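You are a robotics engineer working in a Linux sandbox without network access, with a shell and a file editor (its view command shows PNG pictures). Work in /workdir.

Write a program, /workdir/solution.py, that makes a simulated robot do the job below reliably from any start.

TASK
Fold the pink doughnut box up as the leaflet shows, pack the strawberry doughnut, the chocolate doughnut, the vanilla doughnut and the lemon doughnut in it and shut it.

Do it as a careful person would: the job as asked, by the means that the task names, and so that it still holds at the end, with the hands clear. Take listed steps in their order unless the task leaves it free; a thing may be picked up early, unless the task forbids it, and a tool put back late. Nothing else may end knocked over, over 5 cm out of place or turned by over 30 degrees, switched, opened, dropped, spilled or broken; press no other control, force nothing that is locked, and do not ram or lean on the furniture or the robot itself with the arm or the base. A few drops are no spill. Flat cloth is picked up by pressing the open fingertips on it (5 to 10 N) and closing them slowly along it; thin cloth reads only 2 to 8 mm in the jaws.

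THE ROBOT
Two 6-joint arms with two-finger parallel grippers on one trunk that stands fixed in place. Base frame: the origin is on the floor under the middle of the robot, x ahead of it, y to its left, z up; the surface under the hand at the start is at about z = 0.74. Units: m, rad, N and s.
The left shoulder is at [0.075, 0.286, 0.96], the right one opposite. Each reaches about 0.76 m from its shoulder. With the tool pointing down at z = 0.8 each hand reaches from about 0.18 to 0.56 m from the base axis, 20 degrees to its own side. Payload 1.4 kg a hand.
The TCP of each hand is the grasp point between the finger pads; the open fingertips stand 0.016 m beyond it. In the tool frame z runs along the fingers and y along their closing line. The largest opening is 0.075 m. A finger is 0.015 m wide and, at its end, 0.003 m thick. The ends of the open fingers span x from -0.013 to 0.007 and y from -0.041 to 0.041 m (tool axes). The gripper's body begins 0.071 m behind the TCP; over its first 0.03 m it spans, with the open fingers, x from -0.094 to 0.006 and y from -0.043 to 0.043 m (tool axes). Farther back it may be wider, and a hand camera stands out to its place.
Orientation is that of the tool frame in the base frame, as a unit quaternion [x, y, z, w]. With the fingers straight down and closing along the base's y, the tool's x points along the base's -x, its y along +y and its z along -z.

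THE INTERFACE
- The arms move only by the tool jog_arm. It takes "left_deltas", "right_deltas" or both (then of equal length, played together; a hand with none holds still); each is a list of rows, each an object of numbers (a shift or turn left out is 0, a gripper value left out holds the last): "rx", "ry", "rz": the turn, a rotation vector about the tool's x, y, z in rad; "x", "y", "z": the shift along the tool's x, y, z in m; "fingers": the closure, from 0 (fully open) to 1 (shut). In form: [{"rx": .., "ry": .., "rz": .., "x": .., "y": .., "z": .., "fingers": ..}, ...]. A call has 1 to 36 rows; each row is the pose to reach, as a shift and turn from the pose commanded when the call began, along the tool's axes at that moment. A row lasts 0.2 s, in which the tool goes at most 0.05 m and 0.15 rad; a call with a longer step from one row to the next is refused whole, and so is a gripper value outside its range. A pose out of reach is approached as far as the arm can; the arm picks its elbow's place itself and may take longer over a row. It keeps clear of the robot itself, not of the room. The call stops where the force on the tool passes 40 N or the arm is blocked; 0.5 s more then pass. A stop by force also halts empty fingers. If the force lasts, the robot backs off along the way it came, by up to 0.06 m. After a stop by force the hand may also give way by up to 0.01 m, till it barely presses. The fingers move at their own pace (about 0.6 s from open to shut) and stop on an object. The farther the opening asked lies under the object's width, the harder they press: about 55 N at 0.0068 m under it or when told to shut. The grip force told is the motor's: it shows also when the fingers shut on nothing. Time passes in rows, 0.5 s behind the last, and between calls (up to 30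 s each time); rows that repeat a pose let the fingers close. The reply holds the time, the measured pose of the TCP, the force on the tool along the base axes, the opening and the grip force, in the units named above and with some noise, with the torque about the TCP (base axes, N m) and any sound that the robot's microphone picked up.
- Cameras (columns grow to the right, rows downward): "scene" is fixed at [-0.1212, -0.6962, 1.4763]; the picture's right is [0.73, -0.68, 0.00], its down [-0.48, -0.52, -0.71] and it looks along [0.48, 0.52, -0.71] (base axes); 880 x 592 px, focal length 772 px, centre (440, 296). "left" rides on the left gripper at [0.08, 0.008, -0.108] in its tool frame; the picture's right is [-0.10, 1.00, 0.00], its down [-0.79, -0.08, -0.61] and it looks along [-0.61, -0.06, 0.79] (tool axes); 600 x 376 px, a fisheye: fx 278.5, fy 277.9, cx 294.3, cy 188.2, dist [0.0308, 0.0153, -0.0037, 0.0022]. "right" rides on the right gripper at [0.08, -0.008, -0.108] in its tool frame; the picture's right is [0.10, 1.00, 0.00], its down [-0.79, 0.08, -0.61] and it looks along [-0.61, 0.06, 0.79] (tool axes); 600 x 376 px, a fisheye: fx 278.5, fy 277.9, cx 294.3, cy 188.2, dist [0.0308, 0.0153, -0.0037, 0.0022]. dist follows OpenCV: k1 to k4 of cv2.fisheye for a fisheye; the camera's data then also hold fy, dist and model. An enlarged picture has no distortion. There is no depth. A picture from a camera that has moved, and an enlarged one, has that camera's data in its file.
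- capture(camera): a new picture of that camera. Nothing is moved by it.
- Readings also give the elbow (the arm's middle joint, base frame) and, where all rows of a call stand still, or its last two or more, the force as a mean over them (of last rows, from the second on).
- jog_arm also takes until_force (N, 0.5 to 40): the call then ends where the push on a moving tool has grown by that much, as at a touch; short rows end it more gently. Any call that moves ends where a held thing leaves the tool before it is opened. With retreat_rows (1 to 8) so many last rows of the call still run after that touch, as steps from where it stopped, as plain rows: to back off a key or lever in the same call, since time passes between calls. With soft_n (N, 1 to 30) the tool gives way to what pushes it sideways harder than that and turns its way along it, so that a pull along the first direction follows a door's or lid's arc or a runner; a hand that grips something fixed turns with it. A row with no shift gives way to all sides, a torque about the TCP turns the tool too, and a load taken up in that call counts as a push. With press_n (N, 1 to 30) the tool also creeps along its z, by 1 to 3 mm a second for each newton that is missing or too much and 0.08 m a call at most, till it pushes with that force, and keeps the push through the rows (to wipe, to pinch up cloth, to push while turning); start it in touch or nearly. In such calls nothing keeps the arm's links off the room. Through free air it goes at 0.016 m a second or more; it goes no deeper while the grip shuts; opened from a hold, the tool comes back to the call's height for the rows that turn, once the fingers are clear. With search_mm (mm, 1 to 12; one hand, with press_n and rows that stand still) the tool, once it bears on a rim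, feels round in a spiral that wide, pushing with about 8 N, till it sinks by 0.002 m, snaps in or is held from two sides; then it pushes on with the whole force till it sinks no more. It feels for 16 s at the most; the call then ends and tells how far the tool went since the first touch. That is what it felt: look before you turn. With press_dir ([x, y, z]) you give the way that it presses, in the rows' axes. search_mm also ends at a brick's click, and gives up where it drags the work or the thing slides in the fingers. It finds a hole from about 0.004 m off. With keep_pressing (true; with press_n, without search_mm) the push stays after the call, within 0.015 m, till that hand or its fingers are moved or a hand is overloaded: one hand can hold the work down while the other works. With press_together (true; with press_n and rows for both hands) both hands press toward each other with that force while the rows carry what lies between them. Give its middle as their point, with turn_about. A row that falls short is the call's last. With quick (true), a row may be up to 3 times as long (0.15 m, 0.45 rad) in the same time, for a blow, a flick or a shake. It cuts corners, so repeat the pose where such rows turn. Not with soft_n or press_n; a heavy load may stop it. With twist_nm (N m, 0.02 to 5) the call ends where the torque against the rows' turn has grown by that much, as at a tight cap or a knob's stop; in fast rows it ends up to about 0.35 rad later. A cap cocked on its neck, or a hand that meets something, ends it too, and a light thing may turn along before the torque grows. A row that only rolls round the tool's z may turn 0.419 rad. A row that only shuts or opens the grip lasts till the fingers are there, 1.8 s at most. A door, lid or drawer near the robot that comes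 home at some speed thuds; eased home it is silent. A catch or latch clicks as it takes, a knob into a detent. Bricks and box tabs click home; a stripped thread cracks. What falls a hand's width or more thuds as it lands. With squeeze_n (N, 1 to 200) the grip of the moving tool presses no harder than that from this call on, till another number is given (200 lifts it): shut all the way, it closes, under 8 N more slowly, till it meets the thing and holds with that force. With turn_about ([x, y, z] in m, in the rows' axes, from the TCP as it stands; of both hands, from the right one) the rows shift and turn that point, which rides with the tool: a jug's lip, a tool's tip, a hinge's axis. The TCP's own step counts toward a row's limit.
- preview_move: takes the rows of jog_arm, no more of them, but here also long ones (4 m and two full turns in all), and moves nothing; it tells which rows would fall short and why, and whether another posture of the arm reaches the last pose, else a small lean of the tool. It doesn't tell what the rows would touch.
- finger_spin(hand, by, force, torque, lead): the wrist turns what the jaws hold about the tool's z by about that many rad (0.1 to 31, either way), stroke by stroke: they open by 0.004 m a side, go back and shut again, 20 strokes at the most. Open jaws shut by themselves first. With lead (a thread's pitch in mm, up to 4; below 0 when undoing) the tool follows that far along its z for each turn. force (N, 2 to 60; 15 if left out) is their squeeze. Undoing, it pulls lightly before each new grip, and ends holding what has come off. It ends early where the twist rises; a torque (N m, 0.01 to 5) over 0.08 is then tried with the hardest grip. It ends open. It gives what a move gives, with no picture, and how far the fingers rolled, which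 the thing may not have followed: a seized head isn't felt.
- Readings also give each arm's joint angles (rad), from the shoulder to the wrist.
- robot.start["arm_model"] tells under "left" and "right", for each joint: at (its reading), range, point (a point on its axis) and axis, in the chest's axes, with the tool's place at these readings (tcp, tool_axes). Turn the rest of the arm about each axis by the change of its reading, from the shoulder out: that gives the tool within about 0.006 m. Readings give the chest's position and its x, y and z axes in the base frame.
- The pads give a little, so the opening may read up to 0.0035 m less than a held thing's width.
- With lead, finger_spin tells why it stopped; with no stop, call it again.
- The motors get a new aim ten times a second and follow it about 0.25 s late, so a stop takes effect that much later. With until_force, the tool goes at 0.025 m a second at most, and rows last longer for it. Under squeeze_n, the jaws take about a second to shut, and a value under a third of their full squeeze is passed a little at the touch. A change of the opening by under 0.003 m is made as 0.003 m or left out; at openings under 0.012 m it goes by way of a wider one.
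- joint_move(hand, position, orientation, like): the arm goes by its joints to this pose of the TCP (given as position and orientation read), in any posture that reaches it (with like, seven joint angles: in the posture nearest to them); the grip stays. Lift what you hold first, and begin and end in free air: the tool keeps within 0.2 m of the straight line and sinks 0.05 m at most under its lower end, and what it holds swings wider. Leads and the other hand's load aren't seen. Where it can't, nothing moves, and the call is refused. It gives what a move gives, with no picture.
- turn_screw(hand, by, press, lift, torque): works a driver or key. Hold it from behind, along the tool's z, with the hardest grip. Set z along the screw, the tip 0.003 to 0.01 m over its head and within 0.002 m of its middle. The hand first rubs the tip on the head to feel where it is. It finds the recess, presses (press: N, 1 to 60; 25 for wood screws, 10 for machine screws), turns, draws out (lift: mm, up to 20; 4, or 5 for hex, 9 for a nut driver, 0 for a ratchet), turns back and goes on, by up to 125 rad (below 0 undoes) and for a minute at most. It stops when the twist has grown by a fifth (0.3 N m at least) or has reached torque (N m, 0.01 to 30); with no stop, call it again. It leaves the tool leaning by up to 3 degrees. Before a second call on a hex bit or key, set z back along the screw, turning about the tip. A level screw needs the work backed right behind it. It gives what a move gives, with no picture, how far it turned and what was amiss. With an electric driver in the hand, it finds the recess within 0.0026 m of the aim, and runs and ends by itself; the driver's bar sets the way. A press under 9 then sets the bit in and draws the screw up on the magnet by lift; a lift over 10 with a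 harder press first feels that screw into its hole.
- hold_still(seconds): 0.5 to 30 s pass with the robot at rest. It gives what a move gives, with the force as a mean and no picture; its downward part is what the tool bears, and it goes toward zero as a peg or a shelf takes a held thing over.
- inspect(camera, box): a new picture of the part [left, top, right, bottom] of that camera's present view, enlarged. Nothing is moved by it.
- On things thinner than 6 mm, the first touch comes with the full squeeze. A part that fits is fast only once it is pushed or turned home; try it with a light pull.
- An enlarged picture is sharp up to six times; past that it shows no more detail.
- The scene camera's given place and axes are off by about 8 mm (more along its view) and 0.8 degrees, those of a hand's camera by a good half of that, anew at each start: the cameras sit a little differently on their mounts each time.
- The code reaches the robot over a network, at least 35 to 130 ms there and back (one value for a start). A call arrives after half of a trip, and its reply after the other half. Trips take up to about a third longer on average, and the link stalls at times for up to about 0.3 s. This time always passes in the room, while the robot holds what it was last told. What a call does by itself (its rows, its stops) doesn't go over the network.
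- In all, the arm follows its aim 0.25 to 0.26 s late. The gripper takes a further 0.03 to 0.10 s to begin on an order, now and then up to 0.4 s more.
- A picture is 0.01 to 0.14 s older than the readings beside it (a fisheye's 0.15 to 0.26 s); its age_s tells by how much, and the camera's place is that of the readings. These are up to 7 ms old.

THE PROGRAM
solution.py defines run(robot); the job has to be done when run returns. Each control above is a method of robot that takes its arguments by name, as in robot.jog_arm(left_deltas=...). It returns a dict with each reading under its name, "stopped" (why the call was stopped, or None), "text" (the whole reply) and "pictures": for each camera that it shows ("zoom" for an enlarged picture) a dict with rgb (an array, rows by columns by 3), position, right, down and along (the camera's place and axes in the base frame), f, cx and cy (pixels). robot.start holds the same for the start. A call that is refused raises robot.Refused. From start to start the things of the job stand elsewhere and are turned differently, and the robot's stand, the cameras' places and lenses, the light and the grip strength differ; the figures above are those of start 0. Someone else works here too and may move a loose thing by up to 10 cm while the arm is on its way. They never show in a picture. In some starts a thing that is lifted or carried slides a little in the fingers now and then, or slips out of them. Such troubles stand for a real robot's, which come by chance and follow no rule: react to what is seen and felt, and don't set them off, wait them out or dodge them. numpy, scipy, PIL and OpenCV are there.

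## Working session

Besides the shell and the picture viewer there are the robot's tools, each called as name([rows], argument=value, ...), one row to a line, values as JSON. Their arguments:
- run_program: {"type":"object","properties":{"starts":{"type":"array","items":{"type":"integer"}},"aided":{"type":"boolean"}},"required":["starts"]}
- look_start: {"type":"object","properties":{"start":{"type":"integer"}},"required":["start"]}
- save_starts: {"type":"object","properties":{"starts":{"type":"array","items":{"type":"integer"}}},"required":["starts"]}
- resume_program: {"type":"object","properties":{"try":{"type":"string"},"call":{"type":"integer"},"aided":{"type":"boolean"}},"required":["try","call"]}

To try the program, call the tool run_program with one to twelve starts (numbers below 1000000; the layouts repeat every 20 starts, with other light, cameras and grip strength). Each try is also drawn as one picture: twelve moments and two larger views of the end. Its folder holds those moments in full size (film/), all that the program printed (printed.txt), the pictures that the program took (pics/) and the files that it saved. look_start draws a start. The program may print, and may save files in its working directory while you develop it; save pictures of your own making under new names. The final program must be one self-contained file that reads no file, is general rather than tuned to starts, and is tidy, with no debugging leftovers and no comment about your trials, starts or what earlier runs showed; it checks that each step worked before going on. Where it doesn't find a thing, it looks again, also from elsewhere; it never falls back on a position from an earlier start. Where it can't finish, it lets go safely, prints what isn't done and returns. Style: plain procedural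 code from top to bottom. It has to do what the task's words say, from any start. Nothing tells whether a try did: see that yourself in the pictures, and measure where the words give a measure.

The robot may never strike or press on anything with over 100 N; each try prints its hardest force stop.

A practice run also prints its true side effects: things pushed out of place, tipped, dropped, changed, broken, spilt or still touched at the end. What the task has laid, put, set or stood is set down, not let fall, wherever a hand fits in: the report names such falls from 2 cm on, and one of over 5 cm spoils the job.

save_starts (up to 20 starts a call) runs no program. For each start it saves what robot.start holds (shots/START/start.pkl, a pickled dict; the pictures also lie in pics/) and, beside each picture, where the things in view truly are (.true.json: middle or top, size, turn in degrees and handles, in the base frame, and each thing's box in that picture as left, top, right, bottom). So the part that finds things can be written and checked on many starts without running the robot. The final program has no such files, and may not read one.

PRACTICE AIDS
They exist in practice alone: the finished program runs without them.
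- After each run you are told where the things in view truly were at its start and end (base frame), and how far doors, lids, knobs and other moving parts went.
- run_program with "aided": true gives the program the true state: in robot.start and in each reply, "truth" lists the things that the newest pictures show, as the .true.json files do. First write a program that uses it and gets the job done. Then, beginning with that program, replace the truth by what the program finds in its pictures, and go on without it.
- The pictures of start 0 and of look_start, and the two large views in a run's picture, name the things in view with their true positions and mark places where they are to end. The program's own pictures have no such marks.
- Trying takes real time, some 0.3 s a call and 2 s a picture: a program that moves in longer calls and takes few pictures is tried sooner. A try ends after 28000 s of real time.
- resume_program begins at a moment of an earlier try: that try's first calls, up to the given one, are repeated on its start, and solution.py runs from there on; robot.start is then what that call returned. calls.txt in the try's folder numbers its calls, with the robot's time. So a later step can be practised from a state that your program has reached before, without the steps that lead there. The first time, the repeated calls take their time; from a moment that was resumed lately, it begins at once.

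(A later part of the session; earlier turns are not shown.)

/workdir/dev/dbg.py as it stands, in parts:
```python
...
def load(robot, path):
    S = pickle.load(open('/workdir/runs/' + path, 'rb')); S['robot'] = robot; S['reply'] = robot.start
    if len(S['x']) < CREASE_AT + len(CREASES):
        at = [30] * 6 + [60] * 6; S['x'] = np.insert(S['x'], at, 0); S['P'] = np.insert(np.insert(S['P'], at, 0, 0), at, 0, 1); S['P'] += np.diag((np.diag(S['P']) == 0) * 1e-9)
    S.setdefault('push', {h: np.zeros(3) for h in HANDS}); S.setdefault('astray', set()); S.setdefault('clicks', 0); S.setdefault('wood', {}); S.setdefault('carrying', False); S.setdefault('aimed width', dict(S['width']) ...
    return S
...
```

run_program(starts=[19,13,17], aided=true)

```text
start 19: the program ran to its end; ended at 987 s after 588 calls; force stops 0; side effects: none; picture: runs/072_start19/film.png
truly, at the start (base frame, m): pink doughnut box middle [0.415, -0.319, 0.741], turned -178.0 degrees; strawberry doughnut middle [0.367, 0.072, 0.755], turned -166.0 degrees; pink doughnut box inside top [0.415, -0.321, 0.743], turned -178.0 degrees; chocolate doughnut middle [0.387, -0.011, 0.755], turned -96.0 degrees; vanilla doughnut middle [0.45, 0.092, 0.754], turned -26.0 degrees; lemon doughnut middle [0.47, 0.009, 0.755], turned 44.0 degrees; pink doughnut box right front ear middle [0.295, -0.201, 0.741], turned to -0.0 degrees (shut 90.0, open 0.0); pink doughnut box right side middle [0.299, -0.324, 0.741], turned to 0.0 degrees (shut 90.0, open 0.0); doughnut tray middle [0.418, 0.041, 0.745], turned -76.0 degrees; pink doughnut box front wall middle [0.41, -0.198, 0.741], turned to -0.0 degrees (shut 90.0, open 0.0); pink doughnut box wall top middle [0.409, -0.171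, 0.741], turned to 0.0 degrees (shut 90.0, open 0.0); pink doughnut box inner wall middle [0.408, -0.144, 0.741], turned to 0.0 degrees (shut 90.0, open 0.0); pink doughnut box right back ear middle [0.304, -0.444, 0.741], turned to 0.0 degrees (shut 90.0, open 0.0); pink doughnut box left front ear middle [0.526, -0.192, 0.741], turned to -0.0 degrees (shut 90.0, open 0.0); pink doughnut box back wall middle [0.419, -0.44, 0.741], turned to 0.0 degrees (shut 90.0, open 0.0); pink doughnut box left side middle [0.53, -0.315, 0.741], turned to 0.0 degrees (shut 90.0, open 0.0)
truly, at the end (base frame, m): pink doughnut box middle [0.35, -0.201, 0.741], turned 180.0 degrees; pink doughnut box inside top [0.35, -0.202, 0.743], turned 180.0 degrees; pink doughnut box back wall middle [0.349, -0.298, 0.766], turned to 87.4 degrees (shut 90.0, open 0.0); pink doughnut box right back ear middle [0.285, -0.294, 0.766], turned to 89.4 degrees (shut 90.0, open 0.0); doughnut tray middle [0.419, 0.041, 0.745], turned -76.0 degrees; pink doughnut box lid middle [0.349, -0.208, 0.788], turned to 93.7 degrees (shut 90.0, open 0.0); pink doughnut box right lid wing middle [0.263, -0.204, 0.769], turned to 90.1 degrees (shut 90.0, open 0.0); pink doughnut box left lid wing middle [0.437, -0.205, 0.769], turned to 89.1 degrees (shut 90.0, open 0.0); pink doughnut box right side middle [0.258, -0.2, 0.766], turned to 89.6 degrees (shut 90.0, open 0.0); pink doughnut box left side middle [0.441, -0.201, 0.766], turned to 89.6 degrees (shut 90.0, open 0.0); pink doughnut box wall top middle [0.35, -0.107, 0.79], turned to 75.1 degrees (shut 90.0, open 0.0); pink doughnut box front wall middle [0.35, -0.104, 0.766], turned to 89.6 degrees (shut 90.0, open 0.0); pink doughnut box inner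 wall middle [0.35, -0.111, 0.768], turned to 103.8 degrees (shut 90.0, open 0.0); pink doughnut box right front ear middle [0.287, -0.107, 0.766], turned to 89.6 degrees (shut 90.0, open 0.0); pink doughnut box lid flap middle [0.35, -0.115, 0.766], turned to 86.1 degrees (shut 90.0, open 0.0); doughnut box leaflet middle [0.68, -0.239, 0.873], turned -85.0 degrees
truly, parts that move: pink doughnut box right front ear turns from 90 (shut) to 0 (open) degrees: -0 at the start, -8.9 to 153.9 on the way, 89.6 at the end; pink doughnut box right side turns from 90 (shut) to 0 (open) degrees: 0 at the start, 0 to 140.3 on the way, 89.6 at the end; pink doughnut box front wall turns from 90 (shut) to 0 (open) degrees: -0 at the start, -1.2 to 91.7 on the way, 89.6 at the end; pink doughnut box wall top turns from 90 (shut) to 0 (open) degrees: 0 at the start, -0.2 to 79.5 on the way, 75.1 at the end; pink doughnut box inner wall turns from 90 (shut) to 0 (open) degrees: 0 at the start, 0 to 122.8 on the way, 103.8 at the end; pink doughnut box right back ear turns from 90 (shut) to 0 (open) degrees: 0 at the start, -9.2 to 153.8 on the way, 89.4 at the end; pink doughnut box left front ear turns from 90 (shut) to 0 (open) degrees: -0 at the start, -13.1 to 153.4 on the way, 89.6 at the end; pink doughnut box back wall turns from 90 (shut) to 0 (open) degrees: 0 at the start, -1.1 to 90.5 on the way, 87.4 at the end
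352, -0.205], 0.0)
854 down w 46.2 3.0 tip [2.7 6.3 6.7] lemo [ 2.   2.7 14. ] 3
857 left w 61.2 0.0 tip [ 6.5  6.2 70.3] lemo [ 2.9  1.7 14. ] 2
survey [[314.0, -243.0], [391.0, -172.0], [389.0, -248.0]] [[453.0, 94.0]]
plan 3 [452.8  94.3] 0.0068 right [  20. -135.  -78.]
876 gripped w 47.6 2.9 tip [-2.  -1.7  6.1] vani [-3.4 -4.2 14. ] 1
882 over box near 0.93 back 46/43 [ 353.7 -202.1] -0.7 ([0.352, -0.205], 0.0)
885 down w 47.6 2.7 tip [0.2 6.1 7.3] vani [-0.6  4.9 16. ] 1
889 left w 60.9 0.1 tip [ 0.3  4.8 69.6] vani [-1.9  3.  13. ] 1
survey [[317.0, -172.0], [314.0, -243.0], [391.0, -172.0], [389.0, -248.0]] []
898 STEP 7 True [88.7, 88.7, 90.0, 90.0, '?', '?', '?', '?', '?', 42.1, 27.7, 90.8, 89.4, 78.1] [-2.3 -3.2] 0
905 lid back back near 0.90 209/225 237/254 lid 24/28 [ 354.6 -201.5] -0.6 ([0.352, -0.205], 0.0)
928 lid flap back near 0.79 54/72 lid 63/64 back 86/85 flap 79/78 [ 354.4 -196.3] -0.2 ([0.351, -0.197], -1.0)
942 lid flap back near 0.93 74/81 flap 79/78 lid 72/68 back 87/90 [ 354.9 -197.1] -0.9 ([0.351, -0.197], -1.0)
951 tucked [86.9, 74.3, 106.6, 90.8, 89.4] [-3.9 -0.9] 0
[ -0.4 -49.   66.2] [ 0.4  0.4 -2.4] [ 1.  77.8 86.6] [ 0.1 -3.4 -1.3]
954 lowered [86.8, 86.9, 102.1, '?', 89.1] [-4.9 -2.9] 0
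[ -1.9 -48.1  55. ] [-6.1 82.  52.9]
958 in True [88.0, 94.0, 85.8, '?', 89.1] [-4.9 -3.9] 0
[ -1.9 -47.3  47.6] [  0.6 115.4  59.6]
966 down [88.2, 93.9, 86.0, 90.1, 89.1] [-4.9 -3.9] 0
[ -2.1 -47.1  47.3]
974 shut? lid flap back near 0.93 74/81 lid 92/94 flap 79/86 back 87/87 [ 354.6 -198.9] -0.3 ([0.35, -0.201], 0.0)
974 STEP 8 True ['?', '?', 89.4, 89.4, 89.6, '?', 89.6, 75.1, 103.8, 87.4, 93.7, '?', '?', 86.1] [-4.6 -2.1] 0
987 END [89.6, 89.6, 89.4, 89.4, '?', '?', '?', 75.1, '?', 87.4, 93.7, 90.1, 89.1, '?'] [-4.6 -2.1] 0
ALERTS ['44 stopped in row 6 (right hand): the held thing left the tool; the comma', '117 stopped in row 8 (right hand): the held thing left the tool; the comma', '360 stopped in row 6 (right hand): the held thing left the tool; the comma', '423 stopped in row 3 (left hand): the held thing left the tool; the comman', '432 stopped in row 2 (left hand): the held thing left the tool; the comman', '446 stopped in row 3 (left hand): the held thing left the tool; the comman', '448 stopped in row 3 (left hand): the held thing left the tool; the comman']
0:ok@9/13s/cpu4 1:ok@94/179s/cpu4 2:ok@162/329s/cpu5 3:ok@297/479s/cpu7 4:ok@329/528s/cpu2 5:ok@399/698s/cpu16 6:ok@433/747s/cpu2 7:ok@526/899s/cpu14 8:ok@582/977s/cpu15

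start 13: the program ran to its end; ended at 1036 s after 603 calls; force stops 1, the hardest at 40 N; side effects: none; picture: runs/072_start13/film.png
truly, at the start (base frame, m): pink doughnut box middle [0.266, -0.125, 0.741], turned -169.0 degrees; strawberry doughnut middle [0.257, 0.287, 0.755], turned 180.0 degrees; pink doughnut box inside top [0.266, -0.126, 0.743], turned -169.0 degrees; chocolate doughnut middle [0.257, 0.202, 0.755], turned -110.0 degrees; vanilla doughnut middle [0.343, 0.288, 0.754], turned -40.0 degrees; lemon doughnut middle [0.343, 0.202, 0.755], turned 30.0 degrees; doughnut tray middle [0.3, 0.245, 0.745], turned -90.0 degrees; pink doughnut box front wall middle [0.243, -0.006, 0.741], turned to -0.0 degrees (shut 90.0, open 0.0); pink doughnut box wall top middle [0.238, 0.021, 0.741], turned to 0.0 degrees (shut 90.0, open 0.0); pink doughnut box inner wall middle [0.233, 0.047, 0.741], turned to 0.0 degrees (shut 90.0, open 0.0); pink doughnut box left front ear middle [0.356, 0.017, 0.741], turned to -0.0 degrees (shut 90.0, open 0.0); pink doughnut box left side middle [0.379, -0.103, 0.741], turned to 0.0 degrees (shut 90.0, open 0.0); pink doughnut box right side middle [0.152, -0.147, 0.741], turned to 0.0 degrees (shut 90.0, open 0.0); pink doughnut box back wall middle [0.289, -0.243, 0.741], turned to 0.0 degrees (shut 90.0, open 0.0); pink doughnut box left back ear middle [0.402, -0.221, 0.741], turned to 0.0 degrees (shut 90.0, open 0.0); doughnut box leaflet middle [0.588, -0.013, 0.873], turned -96.0 degrees
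truly, at the end (base frame, m): pink doughnut box middle [0.353, -0.115, 0.741], turned 179.0 degrees; pink doughnut box inside top [0.353, -0.116, 0.743], turned 179.0 degrees; doughnut tray middle [0.306, 0.245, 0.745], turned -90.0 degrees; pink doughnut box wall top middle [0.356, -0.021, 0.79], turned to 78.0 degrees (shut 90.0, open 0.0); pink doughnut box front wall middle [0.356, -0.018, 0.766], turned to 89.5 degrees (shut 90.0, open 0.0); pink doughnut box back wall middle [0.351, -0.212, 0.766], turned to 87.5 degrees (shut 90.0, open 0.0); pink doughnut box right front ear middle [0.293, -0.02, 0.766], turned to 89.6 degrees (shut 90.0, open 0.0); pink doughnut box inner wall middle [0.355, -0.025, 0.767], turned to 101.0 degrees (shut 90.0, open 0.0); pink doughnut box right back ear middle [0.286, -0.207, 0.766], turned to 89.4 degrees (shut 90.0, open 0.0); pink doughnut box lid flap middle [0.355, -0.03, 0.765], turned to 85.6 degrees (shut 90.0, open 0.0); pink doughnut box lid middle [0.353, -0.122, 0.787], turned to 94.1 degrees (shut 90.0, open 0.0); doughnut box leaflet middle [0.62, -0.028, 0.873], turned -90.0 degrees; pink doughnut box right lid wing middle [0.266, -0.117, 0.768], turned to 90.7 degrees (shut 90.0, open 0.0); pink doughnut box left lid wing middle [0.441, -0.121, 0.768], turned to 87.9 degrees (shut 90.0, open 0.0); pink doughnut box right side middle [0.262, -0.112, 0.766], turned to 89.6 degrees (shut 90.0, open 0.0); pink doughnut box left side middle [0.445, -0.117, 0.766], turned to 89.6 degrees (shut 90.0, open 0.0)
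truly, parts that move: pink doughnut box front wall turns from 90 (shut) to 0 (open) degrees: -0 at the start, -0.4 to 92.1 on the way, 89.5 at the end; pink doughnut box wall top turns from 90 (shut) to 0 (open) degrees: 0 at the start, -0.3 to 83.1 on the way, 78 at the end; pink doughnut box inner wall turns from 90 (shut) to 0 (open) degrees: 0 at the start, 0 to 123.6 on the way, 101 at the end; pink doughnut box left front ear turns from 90 (shut) to 0 (open) degrees: -0 at the start, -13.6 to 154.1 on the way, 89.6 at the end; pink doughnut box left side turns from 90 (shut) to 0 (open) degrees: 0 at the start, 0 to 142.5 on the way, 89.6 at the end; pink doughnut box right side turns from 90 (shut) to 0 (open) degrees: 0 at the start, 0 to 137.8 on the way, 89.6 at the end; pink doughnut box back wall turns from 90 (shut) to 0 (open) degrees: 0 at the start, -0.3 to 90.5 on the way, 87.5 at the end; pink doughnut box left back ear turns from 90 (shut) to 0 (open) degrees: 0 at the start, -13.9 to 153.2 on the way, 89.4 at the end
0, 288.0]]
plan 3 [261.7 288.1] 0.0111 left [  0. 222. 169.]
933 gripped w 42.8 2.4 tip [-3.7 -2.8  4.9] stra [-2.  -1.9 15. ] 2
938 over box near 0.93  [ 353.1 -112.4] -1.0 ([0.352, -0.112], -1.0)
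942 down w 42.8 2.2 tip [-1.3 -0.7  3.9] stra [ 2.2 -2.2 14. ] 2
946 left w 60.7 0.1 tip [ 0.   0.8 67.8] stra [ 3.5 -1.7 14. ] 2
survey [[389.0, -156.0], [391.0, -83.0], [313.0, -155.0], [312.0, -81.0]] []
952 STEP 7 True ['?', '?', 90.0, '?', '?', '?', 89.5, 78.0, 101.0, 45.3, 34.5, 91.4, 87.9, 78.2] [-1.4  0.3] 0 head pan, tilt: [0.099, 1.11]
963 lid back back near 0.87 185/190 212/224 lid 33/34 [ 352.8 -110.8] -1.4 ([0.352, -0.112], -1.0)
986 lid flap back near 0.86 38/46 lid 65/66 flap 80/78 back 85/83 [ 352.3 -109.9] -1.7 ([0.353, -0.109], -1.0)
991 lid flap back near 0.90 74/78 flap 80/78 lid 74/74 back 86/87 [ 354.1 -109.6] -1.8 ([0.353, -0.109], -1.0)
1000 tucked [85.5, 76.4, 98.8, 91.3, 87.9] [-1.1 -2.4] 0 head pan, tilt: [0.099, 1.11]
[ -0.8 -49.3  67.5] [ 0.9  0.6 -3.4] [ 0.5 78.1 79.8] [ 0.9 -2.9 -1.4]
1003 lowered [87.4, 93.5, 86.2, '?', 87.9] [-1.1 -5.4] 0 head pan, tilt: [0.099, 1.11]
[ -0.1 -49.   49.8] [ 1.7 76.7 56.7]
1008 in True [87.5, 94.5, 85.2, '?', 87.9] [-1.1 -5.4] 0 head pan, tilt: [0.099, 1.11]
[  0.1 -49.   49. ] [  1.1 115.2  60.7]
1015 down [87.8, 94.3, 85.6, 90.7, 87.9] [-1.1 -5.4] 0 head pan, tilt: [0.099, 1.11]
[  0.4 -48.9  48.9]
1023 shut? lid flap back near 0.90 74/78 lid 94/94 flap 80/86 back 87/88 [ 356.4 -116.8] -1.7 ([0.353, -0.115], -1.0)
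1023 STEP 8 True ['?', '?', 89.4, 89.4, 89.6, '?', 89.5, 78.0, 101.0, 87.5, 94.1, 90.7, '?', 85.6] [-3.4  1.8] 0 head pan, tilt: [0.099, 1.11]
1036 END ['?', '?', 89.4, 89.4, 89.6, '?', 89.5, 78.0, 101.0, 87.5, 94.1, '?', '?', 85.6] [-3.4  1.8] 0 head pan, tilt: [0.099, 1.11]
ALERTS ['131 stopped in row 6 (right hand): the force on the tool passed its limit ', '145 stopped in row 6 (right hand): the held thing left the tool; the comma', '430 stopped in row 3 (left hand): the held thing left the tool; the comman', '432 stopped in row 2 (left hand): the held thing left the tool; the comman', '440 stopped in row 2 (left hand): the held thing left the tool; the comman', '457 stopped in row 3 (left hand): the held thing left the tool; the comman', '875 stopped in row 4 (left hand): the held thing left the tool; the comman']
0:ok@8/14s/cpu4 1:ok@99/185s/cpu4 2:ok@171/341s/cpu6 3:ok@300/486s/cpu7 4:ok@331/534s/cpu2 5:ok@405/723s/cpu25 6:ok@439/779s/cpu9 7:ok@539/954s/cpu16 8:ok@597/1026s/cpu6

start 17: the program ran to its end; ended at 1121 s after 702 calls; force stops 0; side effects: none; picture: runs/072_start17/film.png
truly, at the start (base frame, m): pink doughnut box middle [0.467, -0.107, 0.741], turned 162.0 degrees; strawberry doughnut middle [0.422, 0.255, 0.755], turned 176.0 degrees; pink doughnut box inside top [0.467, -0.108, 0.743], turned 162.0 degrees; chocolate doughnut middle [0.416, 0.17, 0.755], turned -114.0 degrees; vanilla doughnut middle [0.508, 0.249, 0.754], turned -44.0 degrees; lemon doughnut middle [0.502, 0.164, 0.755], turned 26.0 degrees; pink doughnut box right side middle [0.357, -0.072, 0.741], turned to 0.0 degrees (shut 90.0, open 0.0); pink doughnut box right back ear middle [0.321, -0.186, 0.741], turned to 0.0 degrees (shut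 90.0, open 0.0); pink doughnut box right front ear middle [0.394, 0.045, 0.741], turned to -0.0 degrees (shut 90.0, open 0.0); doughnut tray middle [0.462, 0.21, 0.745], turned -94.0 degrees; pink doughnut box back wall middle [0.431, -0.222, 0.741], turned to -0.0 degrees (shut 90.0, open 0.0); pink doughnut box front wall middle [0.504, 0.008, 0.741], turned to -0.0 degrees (shut 90.0, open 0.0); pink doughnut box wall top middle [0.512, 0.035, 0.741], turned to 0.0 degrees (shut 90.0, open 0.0); pink doughnut box right lid wing middle [0.294, -0.303, 0.741], turned to 0.0 degrees (shut 90.0, open 0.0); pink doughnut box inner wall middle [0.52, 0.06, 0.741], turned to 0.0 degrees (shut 90.0, open 0.0); pink doughnut box lid middle [0.396, -0.332, 0.741], turned to 0.0 degrees (shut 90.0, open 0.0)
truly, at the end (base frame, m): pink doughnut box middle [0.355, -0.156, 0.741], turned 179.0 degrees; pink doughnut box inside top [0.355, -0.158, 0.743], turned 179.0 degrees; doughnut tray middle [0.462, 0.209, 0.745], turned -94.0 degrees; pink doughnut box back wall middle [0.354, -0.254, 0.766], turned to 88.0 degrees (shut 90.0, open 0.0); pink doughnut box right back ear middle [0.289, -0.249, 0.766], turned to 90.2 degrees (shut 90.0, open 0.0); pink doughnut box left back ear middle [0.418, -0.25, 0.766], turned to 90.3 degrees (shut 90.0, open 0.0); pink doughnut box wall top middle [0.356, -0.063, 0.79], turned to 76.5 degrees (shut 90.0, open 0.0); pink doughnut box lid middle [0.355, -0.163, 0.786], turned to 94.0 degrees (shut 90.0, open 0.0); pink doughnut box front wall middle [0.356, -0.06, 0.766], turned to 89.6 degrees (shut 90.0, open 0.0); pink doughnut box inner wall middle [0.356, -0.067, 0.767], turned to 102.5 degrees (shut 90.0, open 0.0); pink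 doughnut box right front ear middle [0.294, -0.062, 0.766], turned to 89.6 degrees (shut 90.0, open 0.0); pink doughnut box lid flap middle [0.356, -0.071, 0.763], turned to 85.9 degrees (shut 90.0, open 0.0); pink doughnut box right lid wing middle [0.268, -0.159, 0.767], turned to 89.9 degrees (shut 90.0, open 0.0); pink doughnut box left lid wing middle [0.443, -0.161, 0.767], turned to 87.8 degrees (shut 90.0, open 0.0); pink doughnut box right side middle [0.263, -0.155, 0.766], turned to 89.6 degrees (shut 90.0, open 0.0); pink doughnut box left side middle [0.447, -0.157, 0.766], turned to 89.6 degrees (shut 90.0, open 0.0)
truly, parts that move: pink doughnut box right side turns from 90 (shut) to 0 (open) degrees: 0 at the start, 0 to 136.8 on the way, 89.6 at the end; pink doughnut box right back ear turns from 90 (shut) to 0 (open) degrees: 0 at the start, -3.5 to 153.6 on the way, 90.2 at the end; pink doughnut box right front ear turns from 90 (shut) to 0 (open) degrees: -0 at the start, -3.4 to 153.3 on the way, 89.6 at the end; pink doughnut box back wall turns from 90 (shut) to 0 (open) degrees: -0 at the start, -1.4 to 90.5 on the way, 88 at the end; pink doughnut box front wall turns from 90 (shut) to 0 (open) degrees: -0 at the start, -2.1 to 91.2 on the way, 89.6 at the end; pink doughnut box wall top turns from 90 (shut) to 0 (open) degrees: 0 at the start, -0.3 to 82.5 on the way, 76.5 at the end; pink doughnut box right lid wing turns from 90 (shut) to 0 (open) degrees: 0 at the start, -0.2 to 154.6 on the way, 89.9 at the end; pink doughnut box inner wall turns from 90 (shut) to 0 (open) degrees: 0 at the start, 0 to 123.7 on the way, 102.5 at the end
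8 -46.2  63.9] [  0.4 116.3  60.9]
996 lid flap back near lid 0.95 47/50 lid 73/70 flap 78/78 back 85/87 [ 356.1 -135.3] -0.6 ([0.354, -0.135], -1.0)
1005 lid flap back near 0.99 102/104 lid 74/74 flap 78/78 back 85/85 [ 355.8 -135.5] -0.5 ([0.354, -0.135], -1.0)
1014 tucked [86.1, 80.1, 85.9, 90.9, 88.6] [ -0.8 -16.5] 0
[  2.1 -51.5  65.9] [ 0.8  0.1 -2.7] [ 0.7 67.  85.6] [ 0.9 -3.4 -1.6]
1017 lowered [86.2, 80.8, 84.7, '?', 88.6] [ -0.8 -17.5] 0
[  2.8 -51.8  64.2] [-2.4 72.5 60.2]
1021 in False [90.5, 76.2, 89.8, 90.9, 88.6] [ -0.8 -16.5] 0
[  3.  -48.   64.2] [ -0.  115.7  60.9]
1033 shut? lid flap back near 0.99 102/104 flap 80/78 lid 54/56 back 65/63 [ 355.6 -150.3] -0.4 ([0.355, -0.15], -1.0)
1040 lid back back near lid 0.77 95/106 113/129 lid 49/49 [ 354.  -148.5] -0.5 ([0.355, -0.15], -1.0)
1074 lid flap back near 1.00 46/46 lid 66/68 flap 81/78 back 85/84 [ 355.2 -145.4] -0.6 ([0.356, -0.145], -1.0)
1079 lid flap back near 1.00 77/77 flap 81/78 lid 75/72 back 86/89 [ 356.1 -145.9] -0.9 ([0.355, -0.144], -1.0)
1088 tucked [85.8, 78.4, 94.2, 89.9, 87.7] [-1.1 -7.1] 0
[ -0.3 -46.6  67.2] [ 0.7  1.1 -3.9] [-0.6 76.  78.8] [ 0.4 -2.8 -1.2]
1090 lowered [87.4, 92.8, 86.9, 89.9, 87.7] [ -1.1 -10.1] 0
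[ -0.2 -46.1  50.3] [-1.6 74.5 58.6]
1094 in True [87.4, 93.2, 86.6, 89.9, 87.7] [ -1.1 -10.1] 0
[  0.  -47.1  50.1] [ -0.5 115.6  60.6]
1102 down [88.1, 94.0, 85.9, 89.9, 87.8] [ -1.1 -10.1] 0
[ -0.1 -46.2  48. ]
1109 shut? lid flap back near 1.00 77/77 lid 91/94 flap 81/86 back 90/88 [ 356.4 -156.9] -0.7 ([0.355, -0.156], -1.0)
1109 STEP 8 True ['?', 89.6, 90.2, '?', 89.6, '?', 89.6, 76.5, 102.5, 88.0, 94.0, 89.9, 87.8, 85.9] [-1.4  0.9] 0
1121 END ['?', '?', 90.2, '?', 89.6, '?', 89.6, 76.5, 102.5, 88.0, 94.0, 89.9, 87.8, 85.9] [-1.4  0.9] 0
ALERTS ['66 stopped in row 6 (right hand): the held thing left the tool; the comma', '414 stopped in row 3 (left hand): the held thing left the tool; the comman', '416 stopped in row 1 (left hand): the held thing left the tool; the comman', '419 stopped in row 3 (left hand): the held thing left the tool; the comman', '438 stopped in row 3 (left hand): the held thing left the tool; the comman', '442 stopped in row 3 (left hand): the held thing left the tool; the comman', '444 stopped in row 1 (left hand): the held thing left the tool; the comman']
0:ok@11/19s/cpu4 1:ok@94/177s/cpu4 2:ok@166/332s/cpu6 3:ok@294/469s/cpu7 4:ok@325/515s/cpu2 5:ok@403/703s/cpu21 6:ok@437/751s/cpu2 7:ok@521/887s/cpu13 8:ok@696/1112s/cpu62
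```

```bash
cd /workdir; cp -r src src_1600; sed -n '/STEP 7/,/^1033/p' runs/072_start17/printed.txt | cut -c1-150; echo; sed -n '1,/STEP 1/p' runs/072_start13/printed.txt | cut -c1-150
```

```text
886 STEP 7 True ['?', '?', 89.9, '?', '?', '?', 89.6, 76.5, 102.4, 44.0, 34.1, 91.4, 88.6, 77.4] [1.1 0. ] 0
893 lid back back near 0.81 189/204 218/234 lid 33/34 [ 354.1 -111.4] 0.1 ([0.355, -0.114], 0.0)
915 lid flap back near lid 0.79 50/74 lid 66/66 flap 78/77 back 83/83 [ 353.1 -109.2] -0.1 ([0.356, -0.108], 0.0)
944 lid flap back near 0.99 77/77 flap 78/77 lid 73/72 back 87/88 [ 356.1 -110.3] -0.1 ([0.356, -0.108], 0.0)
952 tucked [85.9, 78.6, 88.6, 91.2, 88.6] [-1.1 -8.7] 0
[ -5.  -48.4  66.3] [-0.4  0.4 -2.8] [ 1.7 75.5 84.1] [ 0.7 -3.3 -1.7]
955 lowered [86.2, 80.9, 86.9, 91.1, '?'] [ -2.1 -10.7] 0
[ -5.  -48.7  63.1] [-2.2 78.2 59.5]
959 in False [89.0, 77.8, 90.1, 91.1, '?'] [ -2.1 -10.7] 0
[ -5.  -46.3  63.1] [  2.1 114.   61.3]
965 lid flap back near lid 1.00 52/52 lid 71/70 flap 78/78 back 86/86 [ 354.6 -120.1] -0.4 ([0.355, -0.12], 0.0)
975 lid flap back near 1.00 88/88 lid 74/75 flap 78/78 back 86/85 [ 354.6 -121.3] -0.5 ([0.354, -0.12], 0.0)
984 tucked [86.0, 79.3, 85.8, 91.0, 88.6] [ -0.6 -12.7] 0
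[ -1.7 -49.   66.6] [-0.1 -0.1 -2. ] [ 0.  71.8 82. ] [ 1.  -3.1 -1.9]
987 lowered [86.2, 80.8, 85.6, 91.0, '?'] [ -0.6 -14.7] 0
[ -0.7 -49.9  63.8] [-1.1 75.1 59.5]
991 in False [90.4, 76.4, 90.4, 91.0, 88.6] [ -0.6 -14.7] 0
[ -0.8 -46.2  63.9] [  0.4 116.3  60.9]
996 lid flap back near lid 0.95 47/50 lid 73/70 flap 78/78 back 85/87 [ 356.1 -135.3] -0.6 ([0.354, -0.135], -1.0)
1005 lid flap back near 0.99 102/104 lid 74/74 flap 78/78 back 85/85 [ 355.8 -135.5] -0.5 ([0.354, -0.135], -1.0)
1014 tucked [86.1, 80.1, 85.9, 90.9, 88.6] [ -0.8 -16.5] 0
[  2.1 -51.5  65.9] [ 0.8  0.1 -2.7] [ 0.7 67.  85.6] [ 0.9 -3.4 -1.6]
1017 lowered [86.2, 80.8, 84.7, '?', 88.6] [ -0.8 -17.5] 0
[  2.8 -51.8  64.2] [-2.4 72.5 60.2]
1021 in False [90.5, 76.2, 89.8, 90.9, 88.6] [ -0.8 -16.5] 0
[  3.  -48.   64.2] [ -0.  115.7  60.9]
1033 shut? lid flap back near 0.99 102/104 flap 80/78 lid 54/56 back 65/63 [ 355.6 -150.3] -0.4 ([0.355, -0.15], -1.0)

8 cal right 0 {0.075} near 0.99  [ 264.7 -123.8] 10.7 ([0.266, -0.125], 11.0)
13 cal right 1 {0.075} near 0.97  [ 264.5 -124. ] 10.6 ([0.266, -0.125], 11.0)
13 STEP 0 True [0.0, 0.0, 0.0, 0.0, '?', -0.0, -0.0, '?', '?', 0.0, 0.0, 0.0, 0.0, '?'] [ 1.5 -1. ] 0 head pan, tilt: [0.099, 1.11]
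17 hover near 0.98  [ 265.  -124.9] 10.5 ([0.266, -0.125], 11.0)
24 shut w 44.7 11.9 [21.7  3.5 -1.9] [2.1, 0.7, 26.1] 0.1 [-0.  -0.1] 0
27 turned 44 w 43.3 9.7 [18.8  5.  18.8] [-1.4, -2.1, 20.3] 44.7 [-0.  -0.1] 0
31 held w 43.3 9.6 [18.9  5.  18.8] [-0.7, -2.5, 19.8] 44.8 [-0.  -0.1] 0
36 hover near 0.99  [ 263.9 -125.6] 10.5 ([0.264, -0.125], 11.0)
43 shut w 43.2 9.7 [16.2  1.8 -0.8] [6.4, 3.4, 26.0] 23.2 [-2.9 -0.4] 0
45 turned 44 w 41.3 0.1 [12.1  3.  17.4] [-2.3, -2.5, 21.9] 68.4 [-3.9 -0.4] 0
50 held w 41.3 0.1 [12.5  3.4 18. ] [-2.0, -1.8, 20.6] 69.0 [-2.9 -0.4] 1
55 hover near 0.98  [ 259.4 -126.1] 11.0 ([0.26, -0.126], 12.0)
60 clamped w 2.1 47.2 [ 0.2 -0.4 19. ] [4.2, 1.5, 0.4] 72.5 [-4.4 -0.9] 1
70 over 53 w 2.5 50.2 [-16.4  -2.2  13.8] [-1.0, 1.8, 8.1] 140.4 [ 0.3 -0.4] 1
85 hover near 0.92  [ 369.7 -180.7] -3.8 ([0.371, -0.179], -3.0)
88 hover near 0.99  [ 368.6 -180. ] -3.7 ([0.371, -0.179], -3.0)
95 shut w 44.7 11.2 [23.   2.6 -0.6] [-1.3, 1.4, 19.5] 0.5 [3.4 1. ] 1
97 turned 44 w 40.9 0.0 [18.1  2.5 16.9] [0.2, 0.4, 11.1] 4.1 [3.4 1. ] 1
102 held w 40.9 0.1 [19.   3.6 18.2] [-0.7, 0.3, 11.2] 4.1 [3.4 1. ] 1
106 hover near 0.98  [ 370.1 -179.6] -3.6 ([0.372, -0.179], -3.0)
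113 shut w 44.7 11.9 [22.8  3.3 -0.8] [-2.3, -0.7, 21.0] 4.9 [2.9 0.6] 1
115 turned 44 w 43.5 9.7 [18.3  2.4 19.1] [-0.1, 1.8, 12.4] 48.9 [2.9 0.6] 1
120 held w 43.3 9.6 [19.1  3.1 20. ] [-0.8, 0.5, 11.4] 49.5 [2.9 0.6] 1
124 hover near 0.98  [ 370.8 -180.1] -3.6 ([0.373, -0.179], -3.0)
136 hover near 0.98  [ 372.  -180.3] -3.8 ([0.374, -0.179], -3.0)
142 shut w 41.8 7.9 [19.9  2.9  0. ] [-4.0, -2.1, 20.1] 26.7 [2.  1.3] 1
146 turned 44 w 40.9 3.3 [16.6  3.5 19.2] [-0.2, 1.4, 11.9] 69.1 [2.  1.3] 1
150 held w 40.9 3.2 [16.3  3.6 18.8] [-0.7, 0.6, 12.0] 69.1 [2.  1.3] 1
155 hover near 0.98  [ 375.6 -179.8] -3.7 ([0.378, -0.179], -3.0)
161 clamped w 2.1 48.1 [ 2.4 -0.9 23. ] [-1.5, -1.1, 1.6] 70.9 [ 6.4 -0.2] -0
169 over 49 w 2.2 48.3 [-19.6  -0.9  15.5] [-3.7, -0.9, 4.1] 137.2 [6. 0.] 0
184 hover near 0.99  [ 359.1 -179.7] -1.1 ([0.361, -0.179], -1.0)
184 STEP 1 True [81.2, 83.5, -1.0, -1.2, -1.0, -0.9, 0.3, -0.0, -0.0, -0.2, '?', '?', '?', '?'] [1.9 0.7] 0 head pan, tilt: [0.099, 1.11]
```

```bash
cd /workdir && cat > a.py <<'EOF'
import pickle,sys
for run in sys.argv[1:]:
    L = pickle.load(open('runs/%s/log.pkl'%run,'rb')); last={}
    print(run)
    for e in L:
        r=e['reply']
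        for t in r.get('truth',[]):
            if 'leaflet' in t['name'] or 'tray' in t['name']:
                v=(t['centre'][0],t['centre'][1],t['yaw'],t['tilt'])
                p=last.get(t['name'])
                if p is None or abs(p[0]-v[0])+abs(p[1]-v[1])>0.002 or abs(p[3]-v[3])>1:
                    print(' ',round(r['time']),t['name'],v); last[t['name']]=v
EOF
cp a.py dev/moved.py; python3 a.py 072_start13 072_start17 072_start19 068_start8 071_start8; ls runs/072_start17/pics | grep left.png | tail -16 | tr '\n' ' '
```

```text
072_start13
  6 doughnut tray (0.3, 0.245, -90.0, 0)
  6 doughnut box leaflet (0.588, -0.013, -96.0, 0)
  64 doughnut box leaflet (0.618, -0.027, -90.0, 0)
  66 doughnut box leaflet (0.62, -0.028, -90.0, 0)
  873 doughnut tray (0.306, 0.245, -90.0, 0)
072_start17
  5 doughnut tray (0.462, 0.21, -94.0, 0)
  238 doughnut box leaflet (0.757, -0.072, -79.0, 0)
072_start19
  6 doughnut tray (0.418, 0.041, -76.0, 0)
  87 doughnut box leaflet (0.68, -0.239, -85.0, 0)
068_start8
  7 doughnut tray (0.311, 0.103, -94.0, 0)
  7 doughnut box leaflet (0.58, -0.177, -89.0, 0)
  104 doughnut box leaflet (0.612, -0.179, -86.0, 0)
  107 doughnut box leaflet (0.614, -0.179, -86.0, 0)
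071_start8
  584 doughnut tray (0.311, 0.103, -94.0, 0)
635_left.png 640_left.png 647_left.png 653_left.png 664_left.png 667_left.png 672_left.png 682_left.png 686_left.png 702_left.png 709_left.png 720_left.png 723_left.png 728_left.png 732_left.png 737_left.png 
```

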